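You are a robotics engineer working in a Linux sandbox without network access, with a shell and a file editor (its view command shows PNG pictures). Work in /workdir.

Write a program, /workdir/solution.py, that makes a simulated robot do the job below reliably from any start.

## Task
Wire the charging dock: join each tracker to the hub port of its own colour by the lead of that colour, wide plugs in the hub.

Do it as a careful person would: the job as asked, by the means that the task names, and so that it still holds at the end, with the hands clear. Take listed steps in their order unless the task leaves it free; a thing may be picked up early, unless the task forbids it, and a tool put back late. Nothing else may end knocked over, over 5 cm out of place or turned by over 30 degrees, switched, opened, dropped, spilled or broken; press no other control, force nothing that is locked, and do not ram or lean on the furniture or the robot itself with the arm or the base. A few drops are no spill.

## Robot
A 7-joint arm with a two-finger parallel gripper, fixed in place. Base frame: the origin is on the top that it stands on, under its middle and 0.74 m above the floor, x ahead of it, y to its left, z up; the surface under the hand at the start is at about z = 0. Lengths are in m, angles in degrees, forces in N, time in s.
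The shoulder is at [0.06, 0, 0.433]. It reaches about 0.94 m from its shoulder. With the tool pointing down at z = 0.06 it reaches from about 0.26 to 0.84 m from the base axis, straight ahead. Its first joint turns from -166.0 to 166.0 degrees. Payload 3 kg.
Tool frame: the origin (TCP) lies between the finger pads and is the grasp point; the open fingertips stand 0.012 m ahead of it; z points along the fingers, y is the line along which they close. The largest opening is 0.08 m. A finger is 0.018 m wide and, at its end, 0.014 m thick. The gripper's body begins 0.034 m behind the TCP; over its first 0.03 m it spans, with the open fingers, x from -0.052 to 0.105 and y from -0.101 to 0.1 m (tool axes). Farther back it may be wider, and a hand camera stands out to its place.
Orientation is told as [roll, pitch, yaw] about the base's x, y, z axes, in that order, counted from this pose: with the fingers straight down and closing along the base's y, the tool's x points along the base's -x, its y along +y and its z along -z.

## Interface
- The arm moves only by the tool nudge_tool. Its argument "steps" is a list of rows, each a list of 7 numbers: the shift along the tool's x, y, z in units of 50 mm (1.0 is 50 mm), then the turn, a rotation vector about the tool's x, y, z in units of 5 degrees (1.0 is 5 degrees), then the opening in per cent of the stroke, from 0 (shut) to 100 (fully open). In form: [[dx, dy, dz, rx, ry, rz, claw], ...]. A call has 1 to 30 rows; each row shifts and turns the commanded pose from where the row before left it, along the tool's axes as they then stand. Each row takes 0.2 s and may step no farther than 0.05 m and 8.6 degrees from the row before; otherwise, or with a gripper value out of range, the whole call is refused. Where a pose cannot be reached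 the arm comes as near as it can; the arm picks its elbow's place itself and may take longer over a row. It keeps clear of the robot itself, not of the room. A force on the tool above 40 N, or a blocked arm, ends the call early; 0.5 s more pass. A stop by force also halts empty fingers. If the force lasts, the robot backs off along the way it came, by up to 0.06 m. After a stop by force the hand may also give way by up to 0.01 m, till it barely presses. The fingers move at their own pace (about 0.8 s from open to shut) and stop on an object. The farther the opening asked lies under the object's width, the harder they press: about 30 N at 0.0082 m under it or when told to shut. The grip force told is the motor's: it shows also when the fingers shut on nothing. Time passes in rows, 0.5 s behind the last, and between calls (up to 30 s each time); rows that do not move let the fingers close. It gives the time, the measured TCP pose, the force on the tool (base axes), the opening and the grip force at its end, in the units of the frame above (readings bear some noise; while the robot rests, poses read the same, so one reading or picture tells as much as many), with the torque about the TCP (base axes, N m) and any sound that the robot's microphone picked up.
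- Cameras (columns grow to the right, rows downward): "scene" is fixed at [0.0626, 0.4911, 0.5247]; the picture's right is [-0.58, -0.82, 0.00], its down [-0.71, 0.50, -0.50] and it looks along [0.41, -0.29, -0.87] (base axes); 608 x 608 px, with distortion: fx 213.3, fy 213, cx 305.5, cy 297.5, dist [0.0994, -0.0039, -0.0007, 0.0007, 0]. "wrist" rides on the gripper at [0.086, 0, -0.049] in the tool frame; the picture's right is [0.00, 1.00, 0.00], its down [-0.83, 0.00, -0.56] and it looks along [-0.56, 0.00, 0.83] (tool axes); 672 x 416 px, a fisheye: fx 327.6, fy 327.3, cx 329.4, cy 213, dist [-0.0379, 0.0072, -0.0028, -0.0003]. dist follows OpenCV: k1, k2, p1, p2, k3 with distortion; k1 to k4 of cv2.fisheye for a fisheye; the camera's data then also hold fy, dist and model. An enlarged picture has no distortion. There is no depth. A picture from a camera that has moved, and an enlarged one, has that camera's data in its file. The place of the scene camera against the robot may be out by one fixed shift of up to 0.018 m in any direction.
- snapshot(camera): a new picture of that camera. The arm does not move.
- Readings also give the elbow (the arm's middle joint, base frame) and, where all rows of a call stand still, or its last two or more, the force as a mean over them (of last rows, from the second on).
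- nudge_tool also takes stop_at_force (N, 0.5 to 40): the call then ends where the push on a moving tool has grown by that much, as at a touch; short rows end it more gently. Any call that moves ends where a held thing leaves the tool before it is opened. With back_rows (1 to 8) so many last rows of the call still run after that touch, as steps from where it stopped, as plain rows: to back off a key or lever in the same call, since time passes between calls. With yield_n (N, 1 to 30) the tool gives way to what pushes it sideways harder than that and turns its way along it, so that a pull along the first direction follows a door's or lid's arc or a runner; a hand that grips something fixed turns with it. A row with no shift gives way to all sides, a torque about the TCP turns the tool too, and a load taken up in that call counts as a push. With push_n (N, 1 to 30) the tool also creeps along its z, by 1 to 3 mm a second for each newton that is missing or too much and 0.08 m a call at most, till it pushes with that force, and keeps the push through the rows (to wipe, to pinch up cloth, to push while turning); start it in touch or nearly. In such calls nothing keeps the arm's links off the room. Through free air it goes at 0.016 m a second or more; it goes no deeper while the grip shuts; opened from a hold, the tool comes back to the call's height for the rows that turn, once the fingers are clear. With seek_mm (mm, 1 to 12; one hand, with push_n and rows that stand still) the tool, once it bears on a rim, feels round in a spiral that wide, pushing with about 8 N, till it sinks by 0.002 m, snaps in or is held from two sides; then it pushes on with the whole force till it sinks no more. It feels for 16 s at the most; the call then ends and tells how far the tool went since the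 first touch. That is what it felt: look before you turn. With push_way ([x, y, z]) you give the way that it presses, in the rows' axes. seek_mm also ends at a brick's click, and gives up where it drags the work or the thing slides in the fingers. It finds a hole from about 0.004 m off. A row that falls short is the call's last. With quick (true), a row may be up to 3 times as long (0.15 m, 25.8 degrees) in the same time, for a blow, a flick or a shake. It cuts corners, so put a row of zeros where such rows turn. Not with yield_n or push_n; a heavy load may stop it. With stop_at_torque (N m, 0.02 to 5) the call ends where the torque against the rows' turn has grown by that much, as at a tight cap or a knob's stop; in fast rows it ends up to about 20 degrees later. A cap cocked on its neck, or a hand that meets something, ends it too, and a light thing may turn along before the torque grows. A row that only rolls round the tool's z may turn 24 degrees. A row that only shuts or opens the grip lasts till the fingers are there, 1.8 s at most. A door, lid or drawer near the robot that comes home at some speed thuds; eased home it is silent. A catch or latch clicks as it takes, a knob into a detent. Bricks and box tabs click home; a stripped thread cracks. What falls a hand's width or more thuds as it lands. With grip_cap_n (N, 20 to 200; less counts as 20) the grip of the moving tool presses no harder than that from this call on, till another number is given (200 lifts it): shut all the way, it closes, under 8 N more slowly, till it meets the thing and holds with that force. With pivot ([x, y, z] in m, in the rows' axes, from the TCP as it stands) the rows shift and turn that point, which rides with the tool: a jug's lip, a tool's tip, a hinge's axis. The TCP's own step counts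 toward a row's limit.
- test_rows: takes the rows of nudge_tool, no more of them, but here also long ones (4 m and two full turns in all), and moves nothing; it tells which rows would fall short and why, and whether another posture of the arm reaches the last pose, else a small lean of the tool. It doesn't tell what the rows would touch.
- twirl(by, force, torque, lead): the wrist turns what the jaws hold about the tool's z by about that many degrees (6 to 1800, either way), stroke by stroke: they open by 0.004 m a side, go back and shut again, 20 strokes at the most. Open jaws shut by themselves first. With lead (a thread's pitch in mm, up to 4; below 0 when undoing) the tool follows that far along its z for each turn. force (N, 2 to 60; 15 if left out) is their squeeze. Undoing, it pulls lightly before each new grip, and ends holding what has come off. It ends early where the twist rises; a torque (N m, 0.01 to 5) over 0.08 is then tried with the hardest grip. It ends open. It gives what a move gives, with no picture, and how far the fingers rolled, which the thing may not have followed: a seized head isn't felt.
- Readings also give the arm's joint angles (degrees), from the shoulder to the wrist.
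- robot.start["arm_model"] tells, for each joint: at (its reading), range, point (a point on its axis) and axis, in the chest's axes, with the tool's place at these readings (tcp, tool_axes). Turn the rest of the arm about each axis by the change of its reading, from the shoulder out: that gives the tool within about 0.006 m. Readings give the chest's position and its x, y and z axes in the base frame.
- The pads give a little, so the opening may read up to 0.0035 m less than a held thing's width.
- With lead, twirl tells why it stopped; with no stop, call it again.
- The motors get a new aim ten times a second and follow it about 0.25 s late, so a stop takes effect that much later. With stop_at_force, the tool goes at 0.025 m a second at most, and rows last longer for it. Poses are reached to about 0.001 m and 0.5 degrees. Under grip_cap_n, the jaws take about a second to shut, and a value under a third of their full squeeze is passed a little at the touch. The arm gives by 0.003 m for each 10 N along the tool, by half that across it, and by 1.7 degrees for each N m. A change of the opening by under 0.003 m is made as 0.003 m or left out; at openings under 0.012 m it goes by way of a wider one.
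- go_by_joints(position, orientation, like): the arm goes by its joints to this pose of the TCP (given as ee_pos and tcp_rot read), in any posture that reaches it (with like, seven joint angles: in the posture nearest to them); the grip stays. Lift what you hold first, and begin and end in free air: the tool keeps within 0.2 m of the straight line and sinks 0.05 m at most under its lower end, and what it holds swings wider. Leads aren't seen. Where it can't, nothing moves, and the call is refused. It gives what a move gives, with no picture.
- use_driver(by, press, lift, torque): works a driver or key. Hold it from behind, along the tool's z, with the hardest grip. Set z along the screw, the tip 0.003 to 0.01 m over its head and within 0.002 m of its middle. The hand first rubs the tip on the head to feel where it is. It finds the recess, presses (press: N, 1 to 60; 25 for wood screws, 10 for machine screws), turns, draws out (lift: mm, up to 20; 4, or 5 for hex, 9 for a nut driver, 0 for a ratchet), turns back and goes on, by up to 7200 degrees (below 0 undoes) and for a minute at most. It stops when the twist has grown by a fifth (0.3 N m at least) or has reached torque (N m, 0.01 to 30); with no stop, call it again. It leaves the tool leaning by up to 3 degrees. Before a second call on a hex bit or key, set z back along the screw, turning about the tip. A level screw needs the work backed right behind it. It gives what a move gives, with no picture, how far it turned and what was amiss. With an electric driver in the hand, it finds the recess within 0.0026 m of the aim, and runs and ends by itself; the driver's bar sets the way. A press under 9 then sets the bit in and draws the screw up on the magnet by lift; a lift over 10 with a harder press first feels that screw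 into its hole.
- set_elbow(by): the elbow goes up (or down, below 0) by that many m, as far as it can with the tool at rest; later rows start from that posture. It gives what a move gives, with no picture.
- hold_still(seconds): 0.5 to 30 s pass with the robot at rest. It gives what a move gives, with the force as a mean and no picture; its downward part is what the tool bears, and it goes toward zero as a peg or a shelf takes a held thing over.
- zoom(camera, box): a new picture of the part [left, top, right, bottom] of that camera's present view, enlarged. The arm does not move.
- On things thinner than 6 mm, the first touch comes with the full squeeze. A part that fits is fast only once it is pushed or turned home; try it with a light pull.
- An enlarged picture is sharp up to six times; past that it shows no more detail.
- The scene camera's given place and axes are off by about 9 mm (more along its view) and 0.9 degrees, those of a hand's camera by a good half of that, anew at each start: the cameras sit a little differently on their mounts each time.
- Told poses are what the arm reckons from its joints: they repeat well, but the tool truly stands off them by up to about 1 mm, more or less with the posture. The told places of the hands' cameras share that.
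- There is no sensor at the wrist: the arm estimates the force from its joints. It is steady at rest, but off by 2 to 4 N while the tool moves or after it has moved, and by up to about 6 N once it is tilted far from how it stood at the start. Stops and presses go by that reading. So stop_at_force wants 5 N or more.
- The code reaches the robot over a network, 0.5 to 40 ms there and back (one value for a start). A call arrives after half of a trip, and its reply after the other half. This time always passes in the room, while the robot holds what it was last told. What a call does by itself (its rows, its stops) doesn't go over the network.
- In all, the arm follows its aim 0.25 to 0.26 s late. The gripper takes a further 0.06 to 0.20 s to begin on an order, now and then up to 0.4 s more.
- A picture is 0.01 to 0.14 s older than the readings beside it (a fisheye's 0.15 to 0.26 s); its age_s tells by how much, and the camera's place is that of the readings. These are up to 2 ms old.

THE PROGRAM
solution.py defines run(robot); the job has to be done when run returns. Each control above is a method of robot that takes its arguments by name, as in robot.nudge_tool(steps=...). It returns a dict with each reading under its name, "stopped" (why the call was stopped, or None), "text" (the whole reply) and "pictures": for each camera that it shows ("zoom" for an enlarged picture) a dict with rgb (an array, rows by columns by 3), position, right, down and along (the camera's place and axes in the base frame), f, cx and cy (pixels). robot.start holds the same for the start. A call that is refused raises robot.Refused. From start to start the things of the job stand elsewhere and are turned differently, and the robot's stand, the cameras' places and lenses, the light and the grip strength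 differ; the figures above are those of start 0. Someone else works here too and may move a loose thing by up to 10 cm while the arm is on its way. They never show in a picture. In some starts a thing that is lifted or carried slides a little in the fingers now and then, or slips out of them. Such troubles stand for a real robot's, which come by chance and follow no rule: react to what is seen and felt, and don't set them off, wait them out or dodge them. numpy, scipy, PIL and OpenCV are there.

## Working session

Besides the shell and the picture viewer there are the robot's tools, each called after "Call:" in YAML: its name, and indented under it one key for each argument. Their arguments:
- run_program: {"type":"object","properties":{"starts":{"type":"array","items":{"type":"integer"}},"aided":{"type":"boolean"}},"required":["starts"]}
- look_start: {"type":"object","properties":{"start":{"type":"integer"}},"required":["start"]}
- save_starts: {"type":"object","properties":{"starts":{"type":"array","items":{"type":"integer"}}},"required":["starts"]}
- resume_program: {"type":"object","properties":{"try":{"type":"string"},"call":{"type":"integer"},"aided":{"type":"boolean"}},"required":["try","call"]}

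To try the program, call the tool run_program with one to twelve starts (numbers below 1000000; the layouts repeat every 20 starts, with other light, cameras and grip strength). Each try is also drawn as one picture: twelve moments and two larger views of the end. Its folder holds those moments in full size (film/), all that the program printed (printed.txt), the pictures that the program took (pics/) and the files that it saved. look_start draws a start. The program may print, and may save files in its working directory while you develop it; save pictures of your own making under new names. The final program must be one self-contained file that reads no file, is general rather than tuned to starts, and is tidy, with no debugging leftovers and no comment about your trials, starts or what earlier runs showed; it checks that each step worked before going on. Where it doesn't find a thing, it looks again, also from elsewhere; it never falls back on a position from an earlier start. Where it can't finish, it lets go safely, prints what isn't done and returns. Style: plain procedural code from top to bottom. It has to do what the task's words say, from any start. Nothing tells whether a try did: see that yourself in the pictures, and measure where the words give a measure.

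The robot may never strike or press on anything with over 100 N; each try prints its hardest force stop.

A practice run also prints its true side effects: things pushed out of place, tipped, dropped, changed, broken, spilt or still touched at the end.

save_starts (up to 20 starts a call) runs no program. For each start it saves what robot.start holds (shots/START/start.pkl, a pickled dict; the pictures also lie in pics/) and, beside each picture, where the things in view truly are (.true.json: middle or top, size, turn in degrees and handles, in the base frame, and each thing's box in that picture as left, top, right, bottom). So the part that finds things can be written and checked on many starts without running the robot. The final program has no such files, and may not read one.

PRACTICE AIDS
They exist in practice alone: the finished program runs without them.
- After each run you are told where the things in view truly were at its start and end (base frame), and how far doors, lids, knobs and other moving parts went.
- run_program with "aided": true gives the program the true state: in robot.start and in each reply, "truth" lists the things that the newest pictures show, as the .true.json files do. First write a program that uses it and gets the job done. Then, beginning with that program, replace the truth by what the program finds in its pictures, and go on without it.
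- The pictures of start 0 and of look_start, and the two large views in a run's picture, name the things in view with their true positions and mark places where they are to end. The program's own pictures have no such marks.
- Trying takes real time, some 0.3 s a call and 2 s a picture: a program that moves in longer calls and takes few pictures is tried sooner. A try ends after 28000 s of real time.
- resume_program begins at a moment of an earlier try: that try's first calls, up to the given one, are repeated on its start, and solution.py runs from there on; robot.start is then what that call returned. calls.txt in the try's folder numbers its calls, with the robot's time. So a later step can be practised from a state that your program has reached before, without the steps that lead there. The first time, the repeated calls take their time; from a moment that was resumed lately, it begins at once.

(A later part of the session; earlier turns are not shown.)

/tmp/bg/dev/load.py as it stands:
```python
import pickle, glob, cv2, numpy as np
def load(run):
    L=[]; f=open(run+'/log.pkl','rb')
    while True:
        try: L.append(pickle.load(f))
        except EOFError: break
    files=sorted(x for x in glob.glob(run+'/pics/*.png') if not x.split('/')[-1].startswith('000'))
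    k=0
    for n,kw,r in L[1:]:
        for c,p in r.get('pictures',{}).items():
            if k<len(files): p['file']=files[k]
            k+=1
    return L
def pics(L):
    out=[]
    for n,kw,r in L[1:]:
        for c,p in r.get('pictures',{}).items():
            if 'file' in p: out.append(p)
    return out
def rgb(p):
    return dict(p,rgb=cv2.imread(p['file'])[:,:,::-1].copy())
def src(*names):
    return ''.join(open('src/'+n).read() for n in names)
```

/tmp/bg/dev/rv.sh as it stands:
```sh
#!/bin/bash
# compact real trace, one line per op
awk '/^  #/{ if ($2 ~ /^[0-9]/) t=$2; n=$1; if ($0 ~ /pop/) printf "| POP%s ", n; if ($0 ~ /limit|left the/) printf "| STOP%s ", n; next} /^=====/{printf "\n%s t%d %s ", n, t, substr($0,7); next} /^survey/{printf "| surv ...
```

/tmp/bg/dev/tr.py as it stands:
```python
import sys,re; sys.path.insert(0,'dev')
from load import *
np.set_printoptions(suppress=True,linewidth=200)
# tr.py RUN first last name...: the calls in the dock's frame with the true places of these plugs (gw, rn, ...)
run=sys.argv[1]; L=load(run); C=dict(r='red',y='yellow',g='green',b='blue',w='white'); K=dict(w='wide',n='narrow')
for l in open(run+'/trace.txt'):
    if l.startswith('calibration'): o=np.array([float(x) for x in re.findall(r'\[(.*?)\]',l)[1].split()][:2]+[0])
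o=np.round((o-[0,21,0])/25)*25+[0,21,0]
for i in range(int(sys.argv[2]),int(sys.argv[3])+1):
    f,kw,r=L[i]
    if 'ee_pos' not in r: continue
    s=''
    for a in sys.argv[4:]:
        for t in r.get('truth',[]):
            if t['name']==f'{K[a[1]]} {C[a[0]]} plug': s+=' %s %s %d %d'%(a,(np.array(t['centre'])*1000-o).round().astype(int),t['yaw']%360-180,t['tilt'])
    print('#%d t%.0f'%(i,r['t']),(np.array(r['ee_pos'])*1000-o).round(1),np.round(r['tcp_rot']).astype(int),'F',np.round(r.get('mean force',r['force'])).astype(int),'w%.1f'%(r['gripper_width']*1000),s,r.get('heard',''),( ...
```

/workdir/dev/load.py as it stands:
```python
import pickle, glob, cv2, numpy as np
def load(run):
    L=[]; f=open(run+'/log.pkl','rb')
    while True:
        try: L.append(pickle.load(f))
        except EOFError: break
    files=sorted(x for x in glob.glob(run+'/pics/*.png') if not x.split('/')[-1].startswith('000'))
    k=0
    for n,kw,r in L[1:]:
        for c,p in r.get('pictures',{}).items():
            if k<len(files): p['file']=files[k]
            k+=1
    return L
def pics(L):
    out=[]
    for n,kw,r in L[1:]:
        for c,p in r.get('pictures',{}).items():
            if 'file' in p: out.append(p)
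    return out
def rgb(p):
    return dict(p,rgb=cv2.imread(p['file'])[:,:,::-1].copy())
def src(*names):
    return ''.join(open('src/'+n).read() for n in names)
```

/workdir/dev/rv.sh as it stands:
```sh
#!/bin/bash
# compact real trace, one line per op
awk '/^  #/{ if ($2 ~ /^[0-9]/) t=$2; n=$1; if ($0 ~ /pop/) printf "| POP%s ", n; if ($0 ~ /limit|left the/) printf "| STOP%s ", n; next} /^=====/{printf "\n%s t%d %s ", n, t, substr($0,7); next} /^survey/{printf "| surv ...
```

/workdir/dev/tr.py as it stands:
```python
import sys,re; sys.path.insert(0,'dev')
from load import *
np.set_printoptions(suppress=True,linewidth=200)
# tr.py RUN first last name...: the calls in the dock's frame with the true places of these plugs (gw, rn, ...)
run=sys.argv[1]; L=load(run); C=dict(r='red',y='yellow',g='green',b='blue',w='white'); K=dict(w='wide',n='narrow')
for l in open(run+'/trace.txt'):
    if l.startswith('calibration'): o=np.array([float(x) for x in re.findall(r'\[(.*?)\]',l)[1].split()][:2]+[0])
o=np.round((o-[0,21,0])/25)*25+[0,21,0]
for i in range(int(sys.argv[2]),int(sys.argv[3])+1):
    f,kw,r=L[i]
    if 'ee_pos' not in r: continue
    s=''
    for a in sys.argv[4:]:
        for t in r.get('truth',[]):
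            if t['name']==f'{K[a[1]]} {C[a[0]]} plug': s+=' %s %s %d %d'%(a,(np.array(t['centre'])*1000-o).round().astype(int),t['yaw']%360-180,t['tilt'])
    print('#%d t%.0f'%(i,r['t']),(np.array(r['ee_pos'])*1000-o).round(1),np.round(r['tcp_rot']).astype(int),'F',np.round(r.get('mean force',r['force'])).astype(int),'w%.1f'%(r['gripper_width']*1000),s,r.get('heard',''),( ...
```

View /tmp/m.png

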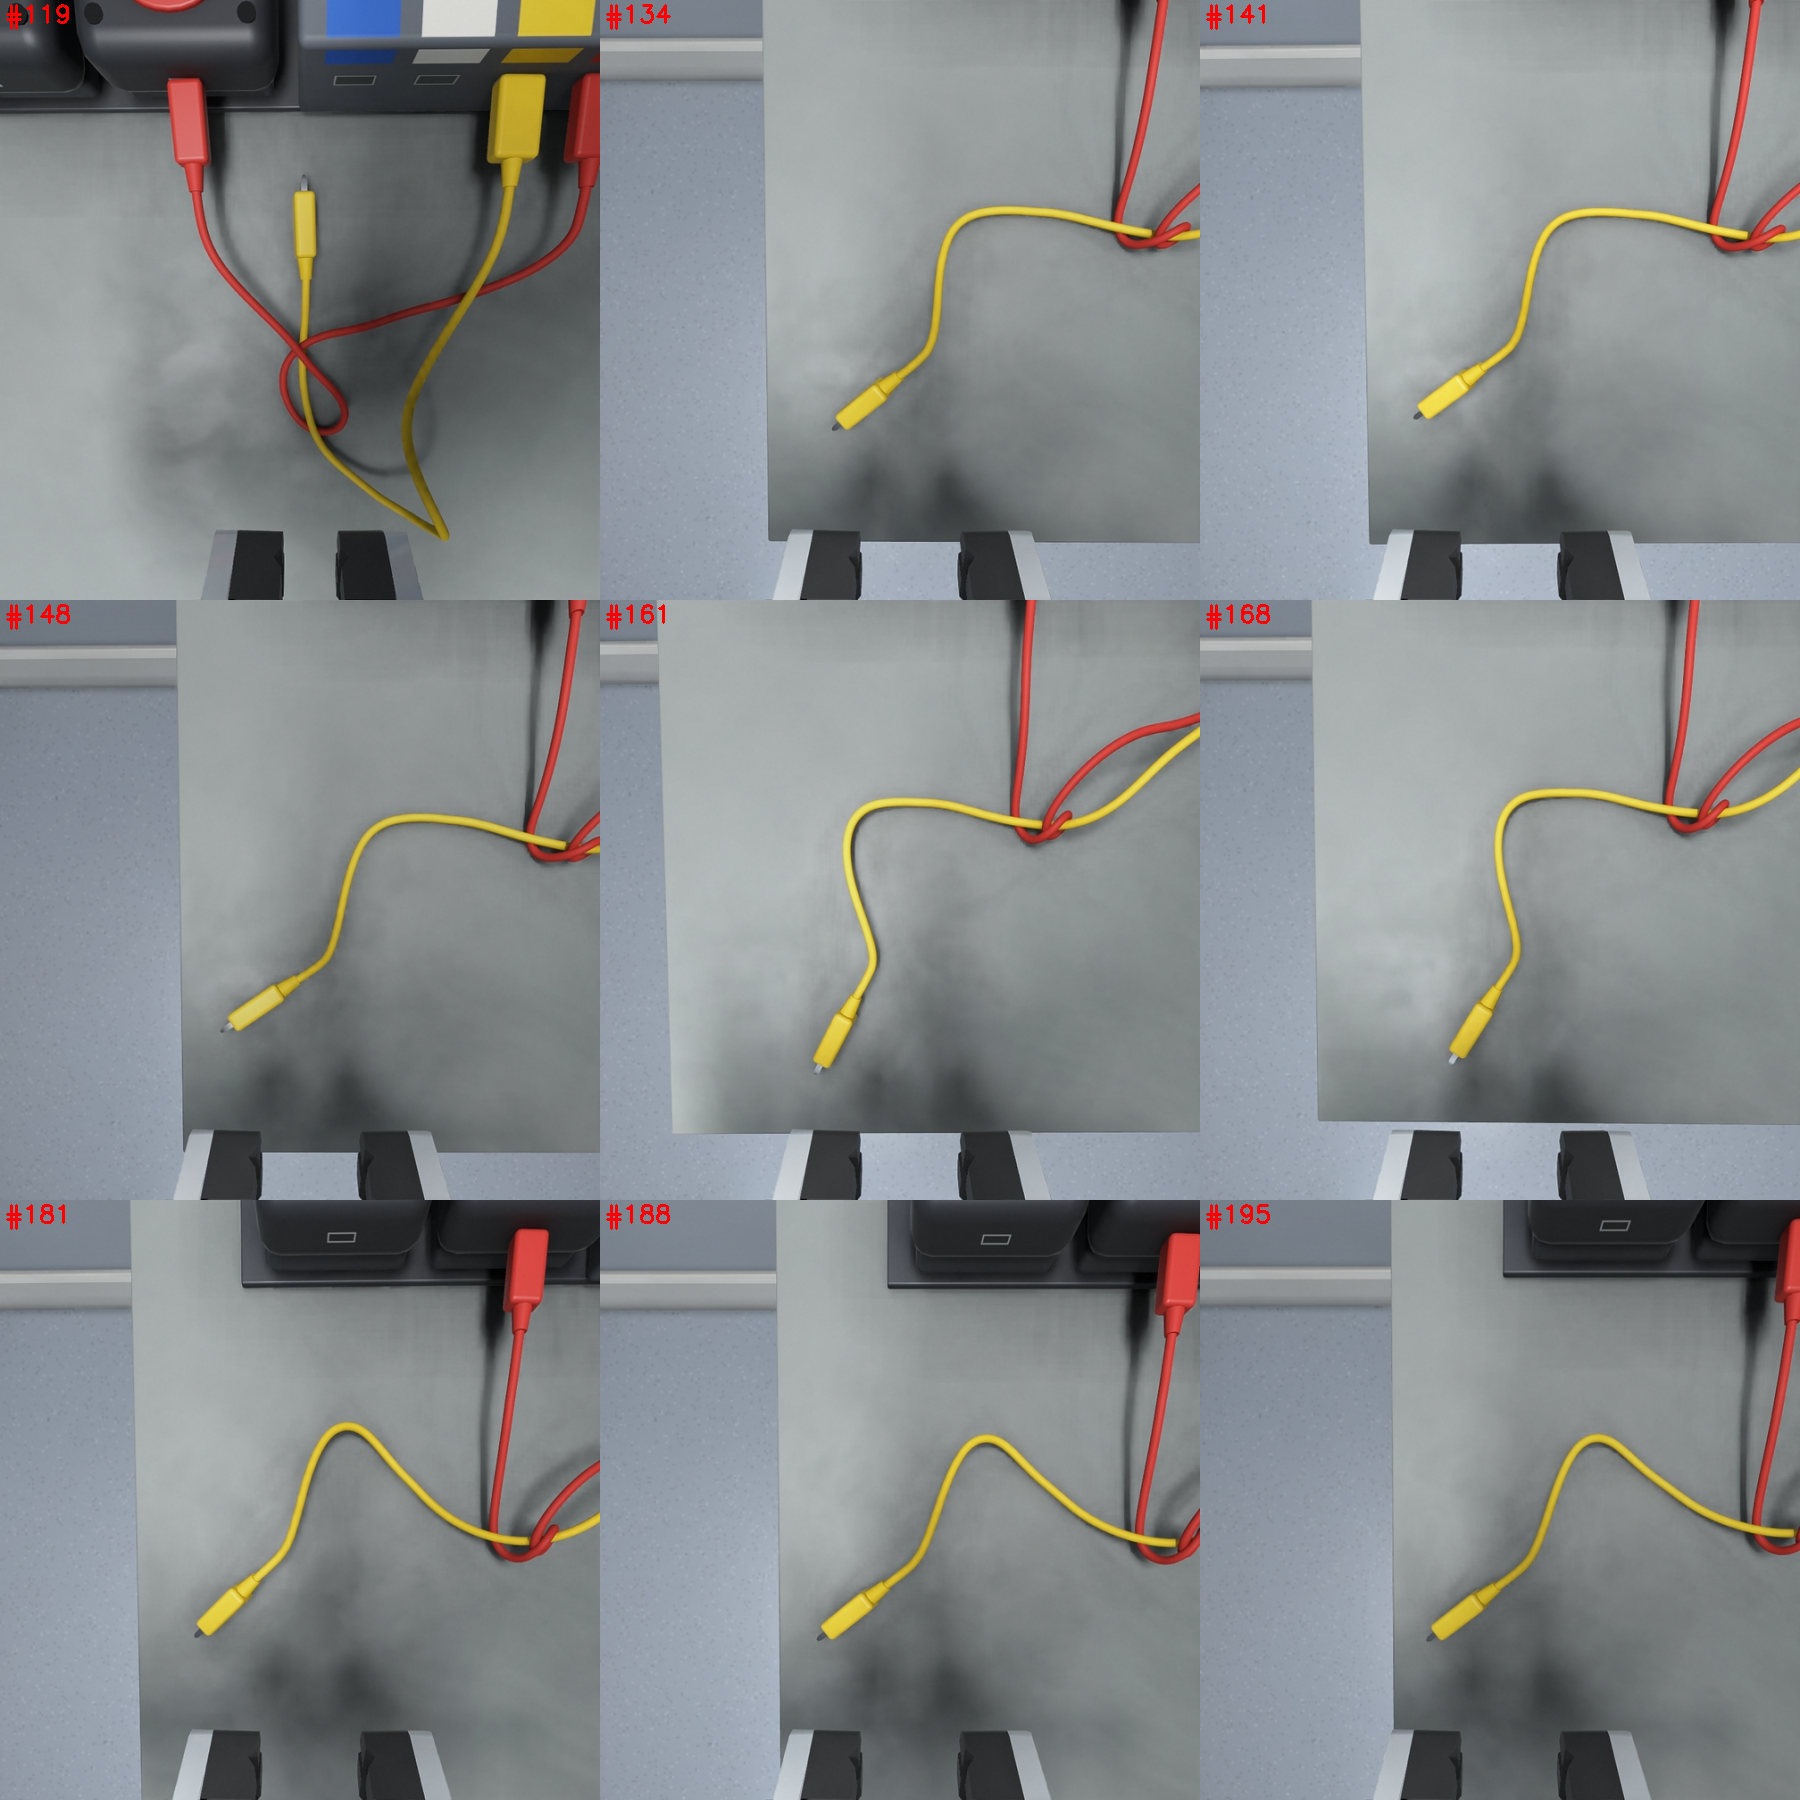

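```bash
cd /workdir; cat > dev/rs.sh <<'E'
#!/bin/bash
# shorter real trace
dev/rv.sh $1 2000 | sed -E 's/\| in hand (wide|narrow) ([0-9.]+) \[[^]]*\] ([0-9.]+) \[[^ ]+ [^ ]+ [^ ]+ [^ ]+ ([^]]*)\]/| ih \2 \3 p\4/g; s/seek snap ([-0-9.]+) \[[^]]*\]/SNAP/g; s/stopped in row [0-9]+: the force on the tool changed[^[]*\[[^]]*\]/stop/g; s/\| seat [a-z]+ [a-z]+ ([0-9.]+) \[[^ ]+ ([^ ]+) [^ ]+ ([^ ]+) [^]]*\]/| s \1 \2 \3/g; s/^\| calibration.*//' | cut -c1-${2:-330}
E
chmod +x dev/rs.sh; for n in 83 88 91 93; do echo "== $n"; dev/rs.sh runs/019_start$n 300; done
```

```text
== 83

#24 t30 green narrow 0.98 [-81.2 43.7] 2 -0.4 | grip body at 0 tilt 25 open 18 price 0.05 | ih 0.86 0.87 p-1.2 | SNAP | s 0.79 -1.5 -13.4 
#38 t53 green wide 0.94 [-43.2 46.9] 51 0.3 | grip body at 0 tilt 14 roll -8 open 22 price 0.24 | ih 0.78 0.81 p-51.5 | SNAP | s 0.91 -1.8 0.5 
#52 t80 yellow narrow 0.85 [33.3 20.2] 4 -0.32 | grip body at 0 tilt 14 open 18 price 0.00 | ih 0.83 0.81 p-78.3 | SNAP | s 0.57 -0.5 29.5 
#67 t107 yellow wide 0.94 [99.1 24.5] -27 0.48 | grip body at 0 tilt 14 roll 8 open 22 price 0.24 | ih 0.87 0.88 p7.4 | seek 3.4 [-0.0008, -0.0026, 0.0042] | s 0.04 0.6 -77.5 | survey 
#90 t158 yellow wide 0.92 [-2.2 32.6] -42 0.37 | grip body at 0 tilt 14 roll 8 open 22 price 0.24 | ih 0.8 0.81 p-36.6 | seek 4.1 [-0.0007, -0.0017, 0.0014] | s 0.61 5.7 -251.5 | s 0.66 6.1 -248.4 
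#106 t198 yellow wide proud | take failed 0.2 0.0 | s 0.69 6.4 -265.9 | s 0.73 6.4 -265.9 
#116 t209 yellow wide proud | take failed 0.8 0.0 | s 0.53 4.9 -275.9 | s 0.52 5.1 -253.5 
#126 t220 yellow wide proud | put down [-5. 80.] -52 
#139 t241 yellow wide 0.93 [-3.3 73.5] -53 0.47 | grip body at 0 tilt 14 turn 10 roll 4 open 26 price 0.28 | ih 0.77 0.79 p-9.9 | SNAP | s 0.7 -1.8 4.8 
#153 t267 blue wide 0.96 [-135.4 84.9] -18 0.44 | grip body at 0 tilt 14 open 22 price 0.00 | ih 0.82 0.85 p-0.1 | SNAP | s 0.81 -1.5 4.7 
#170 t298 blue narrow 0.91 [-221. 81.4] -58 -0.33 | grip cord at -112 tilt 7 turn -18 open 12 out [54. 27.] price 5.41 | put down [-110. 60.] -52 
#185 t324 blue narrow 0.96 [-144.9 122.6] -86 -0.52 | grip body at -3 tilt 25 turn 10 open 22 run-in 34 price 1.03 | ih 0.89 0.93 p-41.6 | SNAP | s 0.67 -1.3 -5.5 
#200 t357 red narrow 0.93 [148.7 94.6] -29 -0.49 | grip body at 0 tilt 14 open 18 out [8. 15.] price 0.00 | ih 0.83 0.78 p-44.4 | seek 1.0 [-0.0014, -0.0027, 0.0022] | s 0.81 2.8 24.5 | s 0.83 2.3 21.5 
#217 t398 red narrow proud | press True True 0.0051 [-0.8, 26.8, 2.0] | s 0.67 -1. 35.2 
#230 t413 red wide 0.96 [197.8 59.3] 15 0.33 | grip collar at -23 tilt 7 open 12 run-in -2 out [-6. 22.] price 0.50 | ih 0.89 0.91 p-12.9 | SNAP | s 0.76 -1.6 0.2 
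#247 t443 white wide 0.8 [-246.9 97.3] 17 0.28 | grip collar at -23 tilt 7 open 12 run-in -2 price 0.50 | ih 1.01 1.0 p16.5 | ih 0.82 0.74 p-213.9 | SNAP | s 0.97 -1.8 0.3 | s 0.76 -1.1 -39.6 | s 0.64 -1.3 -13.9 | s 0.82 -0.7 12.3 | s 0.87 -1.1 -20. | s 0.73 -1. 9.1 | s 0.75 -1. -26.2 | s 0.71 0.3 -
#271 t485 white narrow 0.83 [-184.7 75.5] -57 -0.31 | grip body at 0 tilt 25 roll 8 open 18 price 4.01 | ih 1.06 0.97 p-95.9 | seek -2.3 [-0.0014, -0.0063, 0.0024] | press True True 0.0051 [2.1, 30.2, 0.9] | s 0.95 -1. 38. | s 0.77 -0.6 -44.2 | s 0.85 -0.4 34.7 | s 0.65 -0.9 -15.4 | s 0.84 -0.2 14.6

== 88

#27 t34 yellow wide 0.86 [22.5 115.4] -4 0.35 | grip collar at -23 tilt 7 open 12 run-in -2 out [4. 52.] price 2.86 | take failed 3.6 0.0026 
#36 t46 yellow wide 0.89 [25.9 107.9] 1 0.39 | grip body at 0 tilt 14 open 22 out [-1. 30.] price 3.36 | ih 0.61 0.61 p-40. | SNAP | s 0.72 -0.4 10.4 
#51 t82 yellow narrow 0.89 [-66.4 101.6] -37 -0.42 | grip body at 0 tilt 14 open 18 price 0.00 | ih 0.88 0.88 p1.3 | SNAP | s 0.56 -1.1 18.1 
#65 t109 green narrow 0.87 [60.2 16.8] 88 -0.32 | grip cord at -104 tilt 7 turn -68 open 12 out [-56. 23.] price 4.93 | take failed 3.5 0.0 
#73 t121 green narrow 0.82 [67.4 32.8] 93 -0.19 | grip any at 0 tilt 7 turn -165 roll 11 open 24 price 4.67 | put down [-35. 145.] -34 
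#84 t142 green narrow 0.86 [-37. 147.8] -17 -0.3 | grip any at 0 tilt 7 turn -180 open 18 price 4.16 refused 31 | put down [-50. 100.] -34 
#126 t163 green narrow 0.86 [-51.2 97.2] -14 -0.33 | grip any at 0 tilt 7 turn -165 open 24 price 4.39 refused 42 | put down [-5. 120.] -17 
#179 t182 green narrow 0.84 [-7.5 112.6] 14 -0.3 | grip any at 10 tilt 7 turn -165 open 24 price 4.49 refused 38 | put down [10. 170.] -17 
#228 t201 green narrow 0.95 [8. 168.9] -11 -0.39 | grip body at -3 tilt 25 turn -30 open 32 run-in 13 price 1.57 refused 14 | ih 0.96 0.97 p56.3 | SNAP | s 0.77 -0.2 -46.2 
#260 t238 green wide 0.8 [33.8 53.4] 88 0.25 | grip body at -3 tilt 14 turn 10 roll -11 open 26 run-in 24 price 1.81 | take failed 0.7 0.0168 
#269 t255 green wide 0.9 [33.4 52.6] 87 0.26 | grip body at -3 tilt 7 turn 10 roll -11 open 26 run-in 34 price 2.44 | take failed 1.0 0.0165 
#278 t272 green wide 0.89 [34. 50.1] 86 0.26 | grip any at 0 tilt 7 roll -11 open 22 price 3.58 | put down [-50. 100.] 52 
#289 t292 green wide 0.98 [-49.2 102.4] 59 0.5 | grip body at 0 tilt 25 open 22 price 0.19 | ih 0.95 0.94 p-56.6 | SNAP | s 0.9 -1.1 4.3 
#303 t316 red wide 0.97 [144.5 150.9] 10 0.36 | grip collar at -23 tilt 7 open 12 run-in -2 price 0.50 | ih 0.71 0.92 p81.1 | ih 0.49 0.63 p139.5 | SNAP | s 0.78 -1.4 -2.8 
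#319 t341 red narrow 0.75 [109.3 130.8] 91 -0.18 | grip collar at -24 tilt 7 turn -8 open 15 run-in -2 out [-46. -1.] price 1.04 | ih 0.91 0.92 p29.7 | seek 1.9 [0.0014, -0.0022, 0.0018] | press True True 0.0046 [-3.4, 35.5, -2.4] | s 0.7 -1. 60.5 
#338 t387 blue wide 0.85 [-119.4 107.8] -17 0.25 | grip body at 0 tilt 25 turn -10 open 26 price 0.83 | ih 0.77 0.93 p88.2 | seek 2.3 [-0.0003, -0.0052, 0.0016] | press True True 0.0036 [-0.8, 31.5, -0.9] | s 0.8 -1.2 8.7 
#359 t426 blue narrow 0.95 [-220.3 103.9] -65 -0.45 | grip body at -5 tilt 14 open 18 out [9. 4.] price 0.75 | ih 0.78 0.9 p103.4 | SNAP | s 0.65 -0.2 2.7 
#375 t457 white wide 0.69 [-227.3 62.6] 22 0.35 | grip cord at -20 tilt 7 open 12 out [-22. 56.] price 3.67 | put down [-170. 60.] 0 
#388 t479 white wide 0.98 [-174.3 59.8] -3 0.34 | grip any at -12 tilt 30 open 22 price 3.48 | put down [-125. 170.] 34 
#399 t496 white wide 0.65 [-123.7 167.9] 50 0.19 | grip collar at -23 tilt 7 open 12 run-in -2 price 0.63 | ih 1.0 1.01 p-116.1 | ih 0.69 0.96 p123.7 | seek 5.1 [0.001, -0.0027, 0.002] | press True True 0.0046 [-5.7, 37.2, -3.0] | s 0.99 -0.8 2.4 
#419 t541 white narrow 0.94 [-200.8 60.9] -59 -0.45 | grip body at 1 tilt 35 turn 20 roll 4 open 27 price 1.51 | ih 0.85 0.94 p-92.8 | SNAP | s 0.98 -0.2 -55.6 | s 0.8 0.3 -56.8 | s 0.84 -0.1 -43.9 | s 0.61 -0.3 56.7 | s 0.79 -0.5 1.4 | s 0.93 -0.4 -45.2 | s 0.79 -0.3 -27.3 | s 0.75 -0.6 29. | s 0.6

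== 91

#22 t28 yellow wide 0.91 [27.3 159.4] 16 0.38 | grip body at -3 tilt 14 open 22 run-in 34 price 1.98 | take failed 3.1 
#28 t38 yellow wide 0.91 [27.8 160.2] 17 0.57 | grip collar at -23 tilt 7 open 22 run-in 47 out [-15. 51.] price 2.90 | take failed 2.7 
#34 t47 yellow wide 0.91 [27.5 159.4] 16 0.35 | grip body at -3 tilt 25 open 22 run-in 34 price 3.25 | take failed 2.7 
#40 t57 yellow wide 0.92 [28.1 160.] 16 0.38 | grip cord at -28 tilt 7 open 12 out [-16. 58.] price 3.85 | put down [70. 145.] 17 
#53 t79 yellow wide 0.9 [67.7 144.5] 12 0.56 | grip body at 0 tilt 14 open 22 price 0.39 | ih 0.61 0.92 p-150.7 | SNAP | s 0.7 -1.9 2.7 
#67 t101 yellow narrow 0.88 [-68.8 117.2] -41 -0.4 | grip body at 0 tilt 14 open 18 price 0.00 | ih 0.79 0.76 p-16.9 | SNAP | s 0.6 0.3 8.4 
#81 t124 green wide 0.98 [93.2 49.6] 2 0.47 | grip body at 0 tilt 14 open 22 price 0.00 | ih 0.71 0.88 p74.5 | SNAP | s 0.89 -2.5 1.2 
#96 t149 green narrow 0.95 [16.3 41.8] 1 -0.38 | grip cord at -40 tilt 7 turn -4 open 12 out [-0. 60.] price 3.97 | put down [-5. 120.] 0 
#111 t172 green narrow 0.98 [-38. 162.6] -63 -0.39 | grip body at 0 tilt 25 open 18 price 0.05 | ih 0.89 0.92 p-43.8 | SNAP | s 0.8 -2.1 -12.2 
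#126 t199 blue wide 0.97 [-117.8 70.9] 26 0.52 | grip body at 0 tilt 14 open 22 price 0.00 | ih 0.83 0.84 p15.1 | SNAP | s 0.8 -0.7 3. 
#143 t225 blue narrow 0.8 [-186. 12.8] -34 -0.31 | grip body at 1 tilt 35 turn 30 open 32 price 1.40 | ih 0.85 0.86 p-373.9 | seek -4.6 [0.0022, -0.0003, 0.0016] | s 0.68 7.5 -38. | survey 
#165 t274 blue narrow 0.92 [-117.5 17.4] -2 -0.41 | grip body at 0 tilt 14 open 18 price 0.00 | ih 0.26 0.94 p-421.6 | seek -2.8 [-0.0001, -0.0054, -0.0055] | s 0.59 5.7 -29.7 | s 0.66 6.2 -33.7 
#181 t307 blue narrow proud | take failed 0.1 0.0 | s 0.67 6.8 -29.7 | survey 
#197 t328 blue narrow 0.78 [-120.2 16.2] -3 -0.26 | grip body at 0 tilt 25 open 18 price 0.08 | ih 0.56 0.92 p-458.6 | seek 4.8 [0.0016, 0.0, 0.0023] | press False True 0.0115 [1.8, 23.2, -6.1] | ih 0.92 0.95 p-156.4 | SNAP | s 0.66 -1.4 5.3 
#218 t380 red narrow 0.93 [181.8 91.9] 4 -0.48 | grip body at 0 tilt 14 open 18 price 0.00 | ih 0.83 0.81 p-5.2 | SNAP | s 0.68 -1. 9.8 
#232 t402 red wide 0.97 [238.9 91.4] 34 0.29 | grip collar at -23 tilt 7 open 12 run-in -2 price 0.50 | ih 0.9 0.9 p-4.5 | SNAP | s 0.79 -1.4 0.1 
#248 t430 white wide 0.73 [-250.2 53.] 13 0.22 | grip collar at -24 tilt 7 turn 8 open 15 run-in -2 out [-10. 44.] price 1.00 | ih 0.94 0.95 p-1.4 | ih 0.9 0.89 p47.2 | seek 2.9 [-0.0004, -0.0032, -0.0015] | press True True 0.0046 [3.7, 34.3, 1.3] | s 0.99 -1.1 -4.2 | s 0.77 -0.6 -42.7 | s 0.64 -0.8
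#275 t489 white narrow 0.92 [-170.3 56.8] -48 -0.44 | grip body at 0 tilt 14 roll 8 open 18 price 0.24 | ih 1.0 1.03 p-80.7 | SNAP | s 0.98 -1.3 -27.2 | s 0.76 -2.1 -49.5 | s 0.8 -2. -19.2 | s 0.62 -0.5 -10.2 | s 0.83 -0.8 10.2 | s 0.92 -0.6 -42.4 | s 0.75 -0.7 -4.9 | s 0.76 -0.6 -17.9 | s 0.72 0.7 

== 93

#22 t28 yellow wide 0.93 [23.9 137.1] -24 0.58 | grip body at 0 tilt 14 open 22 price 0.00 | ih 0.88 0.88 p-15.7 | seek 4.9 [-0.0001, -0.0022, 0.0014] | s 0.65 3.9 148.4 | s 0.63 3.5 144. 
#38 t68 yellow wide proud | press True True 0.0047 [-1.0, 30.2, 0.0] | s 0.68 0.4 -4.9 
#53 t87 yellow narrow 0.85 [-72.6 153.1] -47 -0.24 | grip body at 0 tilt 14 open 18 price 0.00 | STOP#56 | ih 0.83 0.81 p-66.4 | SNAP | s 0.6 0.3 6.4 
#67 t113 green narrow 0.96 [15. 40.3] 17 -0.45 | grip cord at -32 tilt 7 open 12 out [-17. 57.] price 3.85 | put down [-35. 80.] -17 
#80 t136 green narrow 0.96 [-34.1 80.2] -12 -0.51 | grip body at 0 tilt 25 open 18 price 0.05 | ih 0.73 0.95 p-67.2 | SNAP | s 0.83 -1.2 -8.3 
#97 t166 green wide 0.76 [39.5 80.3] 86 0.21 | grip body at 0 tilt 25 turn -30 roll -4 open 37 price 1.27 | taut 8 stop | put down [19. 165.] 114 
#110 t193 green wide 0.98 [24.3 164.3] 112 0.57 | grip body at 0 tilt 14 open 22 price 0.00 | ih 0.89 0.88 p12.7 | SNAP | s 0.92 -1.5 0.7 
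#124 t219 red wide 0.94 [134.6 149.9] 16 0.53 | grip collar at -23 tilt 7 open 12 run-in -2 price 0.50 | ih 0.91 0.91 p-6. | ih 0.64 0.68 p46.3 | seek 4.4 [-0.0001, -0.003, -0.0012] | press True True 0.005 [-0.4, 34.4, -3.8] | s 0.79 -1.4 5.7 
#142 t262 red narrow 0.84 [80.6 129.8] 14 -0.37 | grip collar at -23 tilt 7 open 12 run-in -2 out [-9. 39.] price 0.50 | take failed 1.1 0.0 
#151 t274 red narrow 0.84 [78.1 127.8] 69 -0.32 | grip body at -5 tilt 14 open 18 out [-24. 9.] price 1.42 | ih 0.88 0.88 p-1.7 | SNAP | s 0.7 -1. 1.6 
#166 t301 blue wide 0.96 [-99.5 91.6] 9 0.47 | grip body at 0 tilt 25 open 22 price 0.20 | ih 0.93 0.93 p12.1 | SNAP | s 0.84 -1.4 2.7 
#183 t332 blue narrow 0.95 [-186.5 30.4] -52 -0.35 | grip body at 0 tilt 14 roll 11 open 18 price 0.33 | ih 0.71 0.76 p-130.3 | SNAP | s 0.71 -1.3 23.3 
#197 t363 white wide 0.97 [-209.4 104.9] -30 0.46 | grip collar at -23 tilt 7 open 12 run-in -2 out [14. 24.] price 1.34 | ih 0.94 0.96 p-142.3 | ih 0.79 0.76 p-46.4 | seek 3.5 [-0.0001, -0.0039, -0.0005] | press True True 0.0047 [2.0, 33.2, -3.9] | s 0.98 -1.1 -0.6 
#218 t412 white narrow 0.83 [-201.6 123.] -75 -0.44 | grip body at -3 tilt 14 turn 10 open 22 run-in 34 price 1.46 | ih 1.05 1.07 p-18.4 | SNAP | s 0.97 -1.1 -5.6 | s 0.85 -0.4 -144.7 | s 0.89 -1.4 0.7 | s 0.67 -0.3 -28. | s 0.82 -0.8 -1.4 | s 0.88 -0.8 6.3 | s 0.76 -0.8 6.5 | s 0.76 -0.9 -23.2 | s 
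#241 t449 green narrow proud | press True 0.005 [-2.3, 34.2, -0.7] | s 0.81 -1.6 -2.3 | s 0.76 -1.2 -4.7 | s 0.91 -1.1 -4.9 | s 0.66 -0.4 -40.7 | s 0.82 -0.8 -1.1 | s 0.85 -0.8 4.4 | s 0.75 -0.8 1.8 | s 0.77 -0.8 -19.2 | s 0.66 0.7 -61.5 | s 0.68 -1. -2.4 | s 0.65 0.5 19.9 | All five leads are plugg
```

```bash
cd /workdir; python3 dev/tr.py runs/019_start83 67 105 yw; echo; awk '/#67 /,/#105 /' runs/019_start83/trace.txt | grep -v '^  #'
```

```text
#69 t112 [98.7 28.4 56.6] [-8 14 60] F [-1 -1  2] w22.5  yw [99 24  5] -28 90  
#70 t114 [98.6 29.3 18.3] [-8 14 60] F [ 0 -3  1] w22.5  yw [99 24  5] -28 90  
#71 t115 [98.6 29.3 18.2] [-8 14 60] F [ 0 -3  1] w15.0  yw [98 25  6] -28 90  
#73 t119 [-0.5 58.8 91. ] [ 0 14 90] F [ 1 -2  0] w15.0  yw [-1 55 78] -1 90  
#75 t121 [-0.7 29.6 47. ] [ 0 16 91] F [ 0 -2  2] w15.0  yw [-1 25 34] 0 92  
#76 t138 [-1.1 22.1 50.3] [-1 16 90] F [1 5 1] w15.0  yw [-1 19 37] 1 83  
#77 t140 [-1.  22.  50.3] [-1 16 90] F [ 2 -1  3] w18.9  yw [ 0 19 36] -1 86  
#78 t142 [-7.3 41.7 35.9] [ 1  6 90] F [-1 -1  0] w0.0  yw [-2 32  5] -42 90  
#79 t143 [-7.2 41.7 35.9] [ 1  6 90] F [-2 -1  0] w12.0  yw [-2 32  5] -42 90  
#80 t145 [-6.9 43.8 88. ] [ 1  6 90] F [0 0 0] w12.0  yw [-2 32  5] -42 90  
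#81 t146 [ -0.3 120.6 131.9] [ 0 22 90] F [ 0 -1  1] w12.0  yw [-2 32  5] -42 90  
#83 t149 [191.1 190.4 186.1] [ 0 29 90] F [ 0 -3  0] w12.0  yw [-2 32  5] -42 90  
#85 t152 [-22.4 191.2 185.2] [ 0 29 90] F [ 0 -1  1] w12.0  yw [-2 32  5] -42 90  
#87 t155 [-232.3  191.2  185. ] [ 0 29 90] F [ 1 -2  0] w12.0  yw [-2 32  5] -42 90  
#89 t158 [ 13.7 134.6 132.3] [ 0 22 90] F [-1 -2  1] w12.0  yw [-2 32  5] -42 90  
#92 t163 [-1.2 36.2 57.6] [-8 14 46] F [ 0 -1  2] w22.1  yw [-2 32  5] -42 90  
#93 t166 [-1.1 37.  17.6] [-8 14 46] F [ 0 -2  2] w22.1  yw [-2 32  5] -42 90  row 9: the force on the tool changed by as much a
#94 t166 [-1.1 37.  17.6] [-8 14 46] F [ 0 -2  2] w15.2  yw [-3 33  5] -43 90  
#95 t169 [ 0.2 58.  90.4] [ 0 14 90] F [ 0 -2  1] w15.2  yw [ 0 53 77] -1 90  
#97 t171 [-0.2 30.3 45.4] [ 0 16 90] F [ 0 -1  2] w15.2  yw [ 0 25 33] -1 92  
#98 t189 [-0.5 24.  48.1] [-2 16 89] F [0 6 1] w14.7  yw [ 0 20 35] 0 88  
#99 t190 [-0.5 24.  48.1] [-2 16 89] F [-1 -2  2] w18.9  yw [ 5 19 26] -12 111  
#100 t192 [-0.6 41.8 36.6] [ 0  5 90] F [ 0 -1  1] w0.0  yw [ 6 19 25] -14 113  
#101 t193 [-0.6 41.8 36.5] [ 0  5 90] F [ 0 -1  1] w12.0  yw [ 6 19 25] -14 113  
#102 t195 [-0.8 44.1 88.5] [ 0  5 90] F [-2 -3  1] w12.0  yw [ 6 19 25] -14 113  
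#103 t196 [ -1.  119.8 131.8] [ 0 22 90] F [ 0 -2  1] w12.0  yw [ 6 19 25] -14 113  
#105 t198 [ -0.2 119.7 131.9] [ 0 22 90] F [-1 -3  1] w12.0  yw [ 6 19 25] -14 113  

===== yellow wide 0.94 [99.1 24.5] -27 False 0.48
grip body at 0 tilt 14 turn 0 roll 8 open 22 run-in 0 out [0. 0.] price 0.24 refused 0
in hand wide 0.87 [ -0.3   0.2   0.  -11.7   0. ] 0.88 [ -0.3   0.5  -0.3 -12.1   7.4]
seek  3.4 [-0.0008, -0.0026, 0.0042]
seat yellow wide 0.04 [  0.7   0.6   0.  -77.5   0. ]
survey [('rw', 0.7, 201, 66, -29), ('rn', 0.68, 151, 99, -29), ('yw', 0.7, -2, 33, -42), ('bw', 0.82, -136, 86, -17), ('bn', 0.85, -193, 104, -18), ('ww', 0.91, -247, 98, 17), ('wn', 0.82, -305, 80, 17)]
===== yellow wide 0.92 [-2.2 32.6] -42 False 0.37
grip body at 0 tilt 14 turn 0 roll 8 open 22 run-in 0 out [0. 0.] price 0.24 refused 0
in hand wide 0.8 [-0.5 -1.1  0.  -9.9  0. ] 0.81 [ -0.5   0.3  -1.5  -8.1 -36.6]
seek  4.1 [-0.0007, -0.0017, 0.0014]
seat yellow wide 0.61 [   5.2    5.7    0.  -251.5    0. ]
```

```bash
cd /workdir; python3 dev/tr.py runs/019_start98 201 222 yw; awk '/#201 /,/#222 /' runs/019_start98/trace.txt | grep -v '^  #' | cut -c1-200; python3 dev/tr.py runs/019_start98 274 296 ww;  awk '/#274 /,/#296 /' runs/019_start98/trace.txt | grep -v '^  #' | cut -c1-200
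```

```text
#203 t361 [-42.5 184.8  57.3] [ 0  7 20] F [ 0  0 -1] w15.1  yw [-70 179   6] 102 82  
#204 t364 [-42.1 185.1  13.5] [ 0  7 20] F [ 0 -2  2] w15.1  yw [-70 179   6] 102 82  
#205 t364 [-44.2 184.7  13.4] [ 0  7 20] F [ 0 -1 -1] w15.1  yw [-70 179   6] 102 82  
#206 t365 [-44.2 184.7  13.4] [ 0  7 20] F [ 0 -1 -1] w4.8  yw [-70 176   6] 106 83  
#207 t369 [ 1.  81.3 89.5] [ 0  7 90] F [ 0  0 -1] w4.8  yw [ 0 55 83] 176 83  
#209 t371 [ 0.2 51.6 36.6] [ 1 20 94] F [-1 -2 -2] w4.8  yw [ 0 24 36] -180 95  
#210 t388 [-0.5 17.3 43.4] [ 1 24 92] F [ 0  7 -3] w4.5  yw [ 0  4 61] -179 172  row 3: it sank and bears again, or is held from t
#211 t391 [-1.9 79.8 90. ] [ 1 20 94] F [ 0 -2 -3] w4.5  yw [  0  65 107] -177 167  
#214 t394 [-17.5 115.9  90.6] [  0   7 -20] F [ 1 -1 -2] w4.5  yw [-35 122 103] 71 154  
#215 t400 [-105.9  147.9   88.8] [  0   7 -20] F [4 0 0] w4.5  yw [-124  154  102] 70 153  row 26: the force on the tool changed by as much 
#216 t402 [-46.8 127.   57. ] [  0   7 -20] F [ 0 -1  0] w4.5  yw [-65 133  70] 70 154  
#217 t404 [-45.8 127.9  17. ] [  0   7 -20] F [ 0 -2  2] w4.5  yw [-63 134  30] 70 154  row 9: the force on the tool changed by as much a
#218 t405 [-46.  126.8  16.4] [  0   7 -20] F [ 0 -3  2] w22.3  yw [-73 143  13] 89 113  
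#219 t407 [-43.8 125.4  88.5] [  0   7 -20] F [ 0 -2 -1] w22.5  yw [-71 130   5] 101 94  
#220 t410 [-46.4 172.8 123.2] [ 0 32 90] F [-1 -1 -2] w22.5  yw [-71 130   5] 101 94  
===== yellow wide 0.9 [-70.9 177.8] -78 False 0.38
grip collar at -24 tilt 7 turn 8 roll 0 open 15 run-in -1 out [0. 0.] price 0.84 refused 0
in hand wide 0.71 [ -0.2   3.    0.  -66.4   0. ] 0.98 [  -0.4    1.3    0.1  -64.3 -183.3]
seek  -23.6 [0.0, -0.0326, 0.0062]
in hand wide 0.1 [ 0.1 12.3  0.  -3.7  0. ] 0.31 [ 0.8 18.6 12.2 35.  -1.1]
taut 6 stopped in row 26: the force on the tool changed by as much as was asked; the commanded pose now lies on the row's line, as far along as the tool got [3.9, -0.5, -0.3]
put down [-71. 135.] -110
===== yellow wide 0.93 [-71.2 130.2] -79 False 0.35
#276 t505 [-223.2  132.9   57.7] [ 0  7 83] F [-1  0 -1] w12.4  ww [-227  105    5] -6 90  
#277 t507 [-222.8  132.6   13.4] [ 0  7 83] F [-1 -2  4] w12.4  ww [-227  105    5] -6 90  
#278 t508 [-223.4  130.5   13.4] [ 0  7 83] F [ 0 -1  0] w12.3  ww [-227  105    5] -6 90  
#279 t509 [-223.4  130.5   13.5] [ 0  7 84] F [-1 -1  0] w4.5  ww [-227  105    5] -8 90  
#280 t511 [-220.5  158.7   24.8] [ 0  7 84] F [ 1 -2 -2] w4.5  ww [-224  133   16] -8 90  
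#282 t517 [30.2 80.8 89.7] [ 0  7 90] F [-1  0  0] w4.5  ww [29 55 82] -2 94  
#284 t519 [28.9 53.8 33.3] [ 1 24 92] F [-2 -2  0] w4.5  ww [29 27 33] 0 111  
#285 t525 [27.5 18.1 32.9] [ 1 24 93] F [-2  4 -2] w0.0  ww [34  6 47] -1 152  row 3: the held thing left the tool; the commande
#286 t528 [29.  83.2 89.7] [ 1 24 93] F [-1 -2 -3] w0.0  ww [38  9 38] 15 144  
#287 t529 [29.  83.2 89.8] [ 1 24 93] F [-1 -2 -3] w12.0  ww [38  9 38] 15 144  
#288 t530 [29.1 85.2 90. ] [ 1 24 93] F [-1 -2 -1] w12.0  ww [38  9 38] 15 144  
#289 t532 [190.8 190.9 185.9] [ 0 29 90] F [-1 -1 -2] w12.0  ww [38  9 38] 15 144  
#291 t535 [-20.6 190.2 185.3] [ 0 29 90] F [-1 -2 -3] w12.0  ww [38  9 38] 15 144  
#293 t538 [-230.6  191.2  185.9] [ 0 29 90] F [-1 -1 -2] w12.0  ww [38  9 38] 15 144  
#295 t540 [-171.7  170.4  122.6] [ 0 32 90] F [-2  0 -2] w12.0  ww [38  9 38] 15 144  
===== white wide 0.91 [-227.  105.] -6 False 0.25
grip collar at -23 tilt 7 turn 0 roll 0 open 12 run-in -2 out [ 3. 28.] price 0.50 refused 0
in hand wide 0.85 [  0.1   1.6   0.  -38.8   0. ] 1.03 [  -0.2   -2.1    0.3  -38.4 -251.8]
in hand narrow 0.74 [ -1.1   1.6   0.  -99.1   0. ] 0.9 [  -1.6   -4.6    3.3  -66.  -199.9]
seek  -25.2 [-0.0007, -0.03, -0.0014]
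survey [('yw', 0.7, -67, 136, -67), ('ww', 0.53, -47, 18, -3), ('wn', 0.75, -198, 121, -83)]
```

```bash
cd /workdir; cat dev/ins.py; cat dev/load.py; ls runs
```

```text
import sys,re; sys.path.insert(0,'dev')
from load import *
np.set_printoptions(suppress=True,linewidth=200)
U={'wide':dict(green=-58,red=-29,yellow=0,white=29,blue=58),'narrow':dict(green=-262,white=-190,blue=-118,red=118,yellow=190)}
only=sys.argv[1]
for run in sys.argv[2:]:
    L=load(run); n=0; names={}; name=None
    for l in open(run+'/trace.txt'):
        m=re.match(r'\s+#(\d+)',l)
        if m: n=int(m[1]); names[n]=name
        if l.startswith('====='): w=l.split(); name=(w[2],w[1])
        if l.startswith('calibration'): o=np.array([float(x) for x in re.findall(r'\[(.*?)\]',l)[1].split()][:2]+[0])
    o=np.round((o-[0,21,0])/25)*25+[0,21,0]
    for n,(f,kw,r) in enumerate(L):
        if 'seek_mm' in kw:
            snap='snap' in str(r.get('heard'))
            if only=='bad' and snap or only=='good' and not snap: continue
            k,c=names[n]; p=o+[U[k][c],0,34]; print(run[-7:],k,c)
            for i in range(n-1,n+(1 if snap else 4)):
                r=L[i][2]
                if 'ee_pos' not in r: continue
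                t=[t for t in r.get('truth',[]) if t['name']==f'{k} {c} plug']
                print('  #%d t%.1f'%(i,r['t']),(np.array(r['ee_pos'])*1000-p).round(1),r['tcp_rot'],'F',r.get('mean force',r['force']),'w',r['gripper_width'],*( [(np.array(t[0]['centre'])*1000-p).round().astype(int),t[0]['yaw'],t[0]['tilt']] if t else []),r.get('heard',''),(r['stopped'] or '')[:60])
import pickle, glob, cv2, numpy as np
def load(run):
    L=[]; f=open(run+'/log.pkl','rb')
    while True:
        try: L.append(pickle.load(f))
        except EOFError: break
    files=sorted(x for x in glob.glob(run+'/pics/*.png') if not x.split('/')[-1].startswith('000'))
    k=0
    for n,kw,r in L[1:]:
        for c,p in r.get('pictures',{}).items():
            if k<len(files): p['file']=files[k]
            k+=1
    return L
def pics(L):
    out=[]
    for n,kw,r in L[1:]:
        for c,p in r.get('pictures',{}).items():
            if 'file' in p: out.append(p)
    return out
def rgb(p):
    return dict(p,rgb=cv2.imread(p['file'])[:,:,::-1].copy())
def src(*names):
    return ''.join(open('src/'+n).read() for n in names)
002_start1
003_start1
004_start1
005_start3
005_start8
006_start7
007_start2
008_start1
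009_start1
010_start0
010_start13
010_start18
010_start5
010_start8
010_start9
011_start0
011_start4
011_start5
012_start0
012_start4
012_start5
013_start21
013_start28
013_start32
014_start41
014_start43
014_start46
015_start44
015_start47
015_start50
016_start44
017_start44
018_start62
018_start63
018_start65
018_start68
018_start73
018_start79
019_start82
019_start83
019_start88
019_start91
019_start93
019_start98
```

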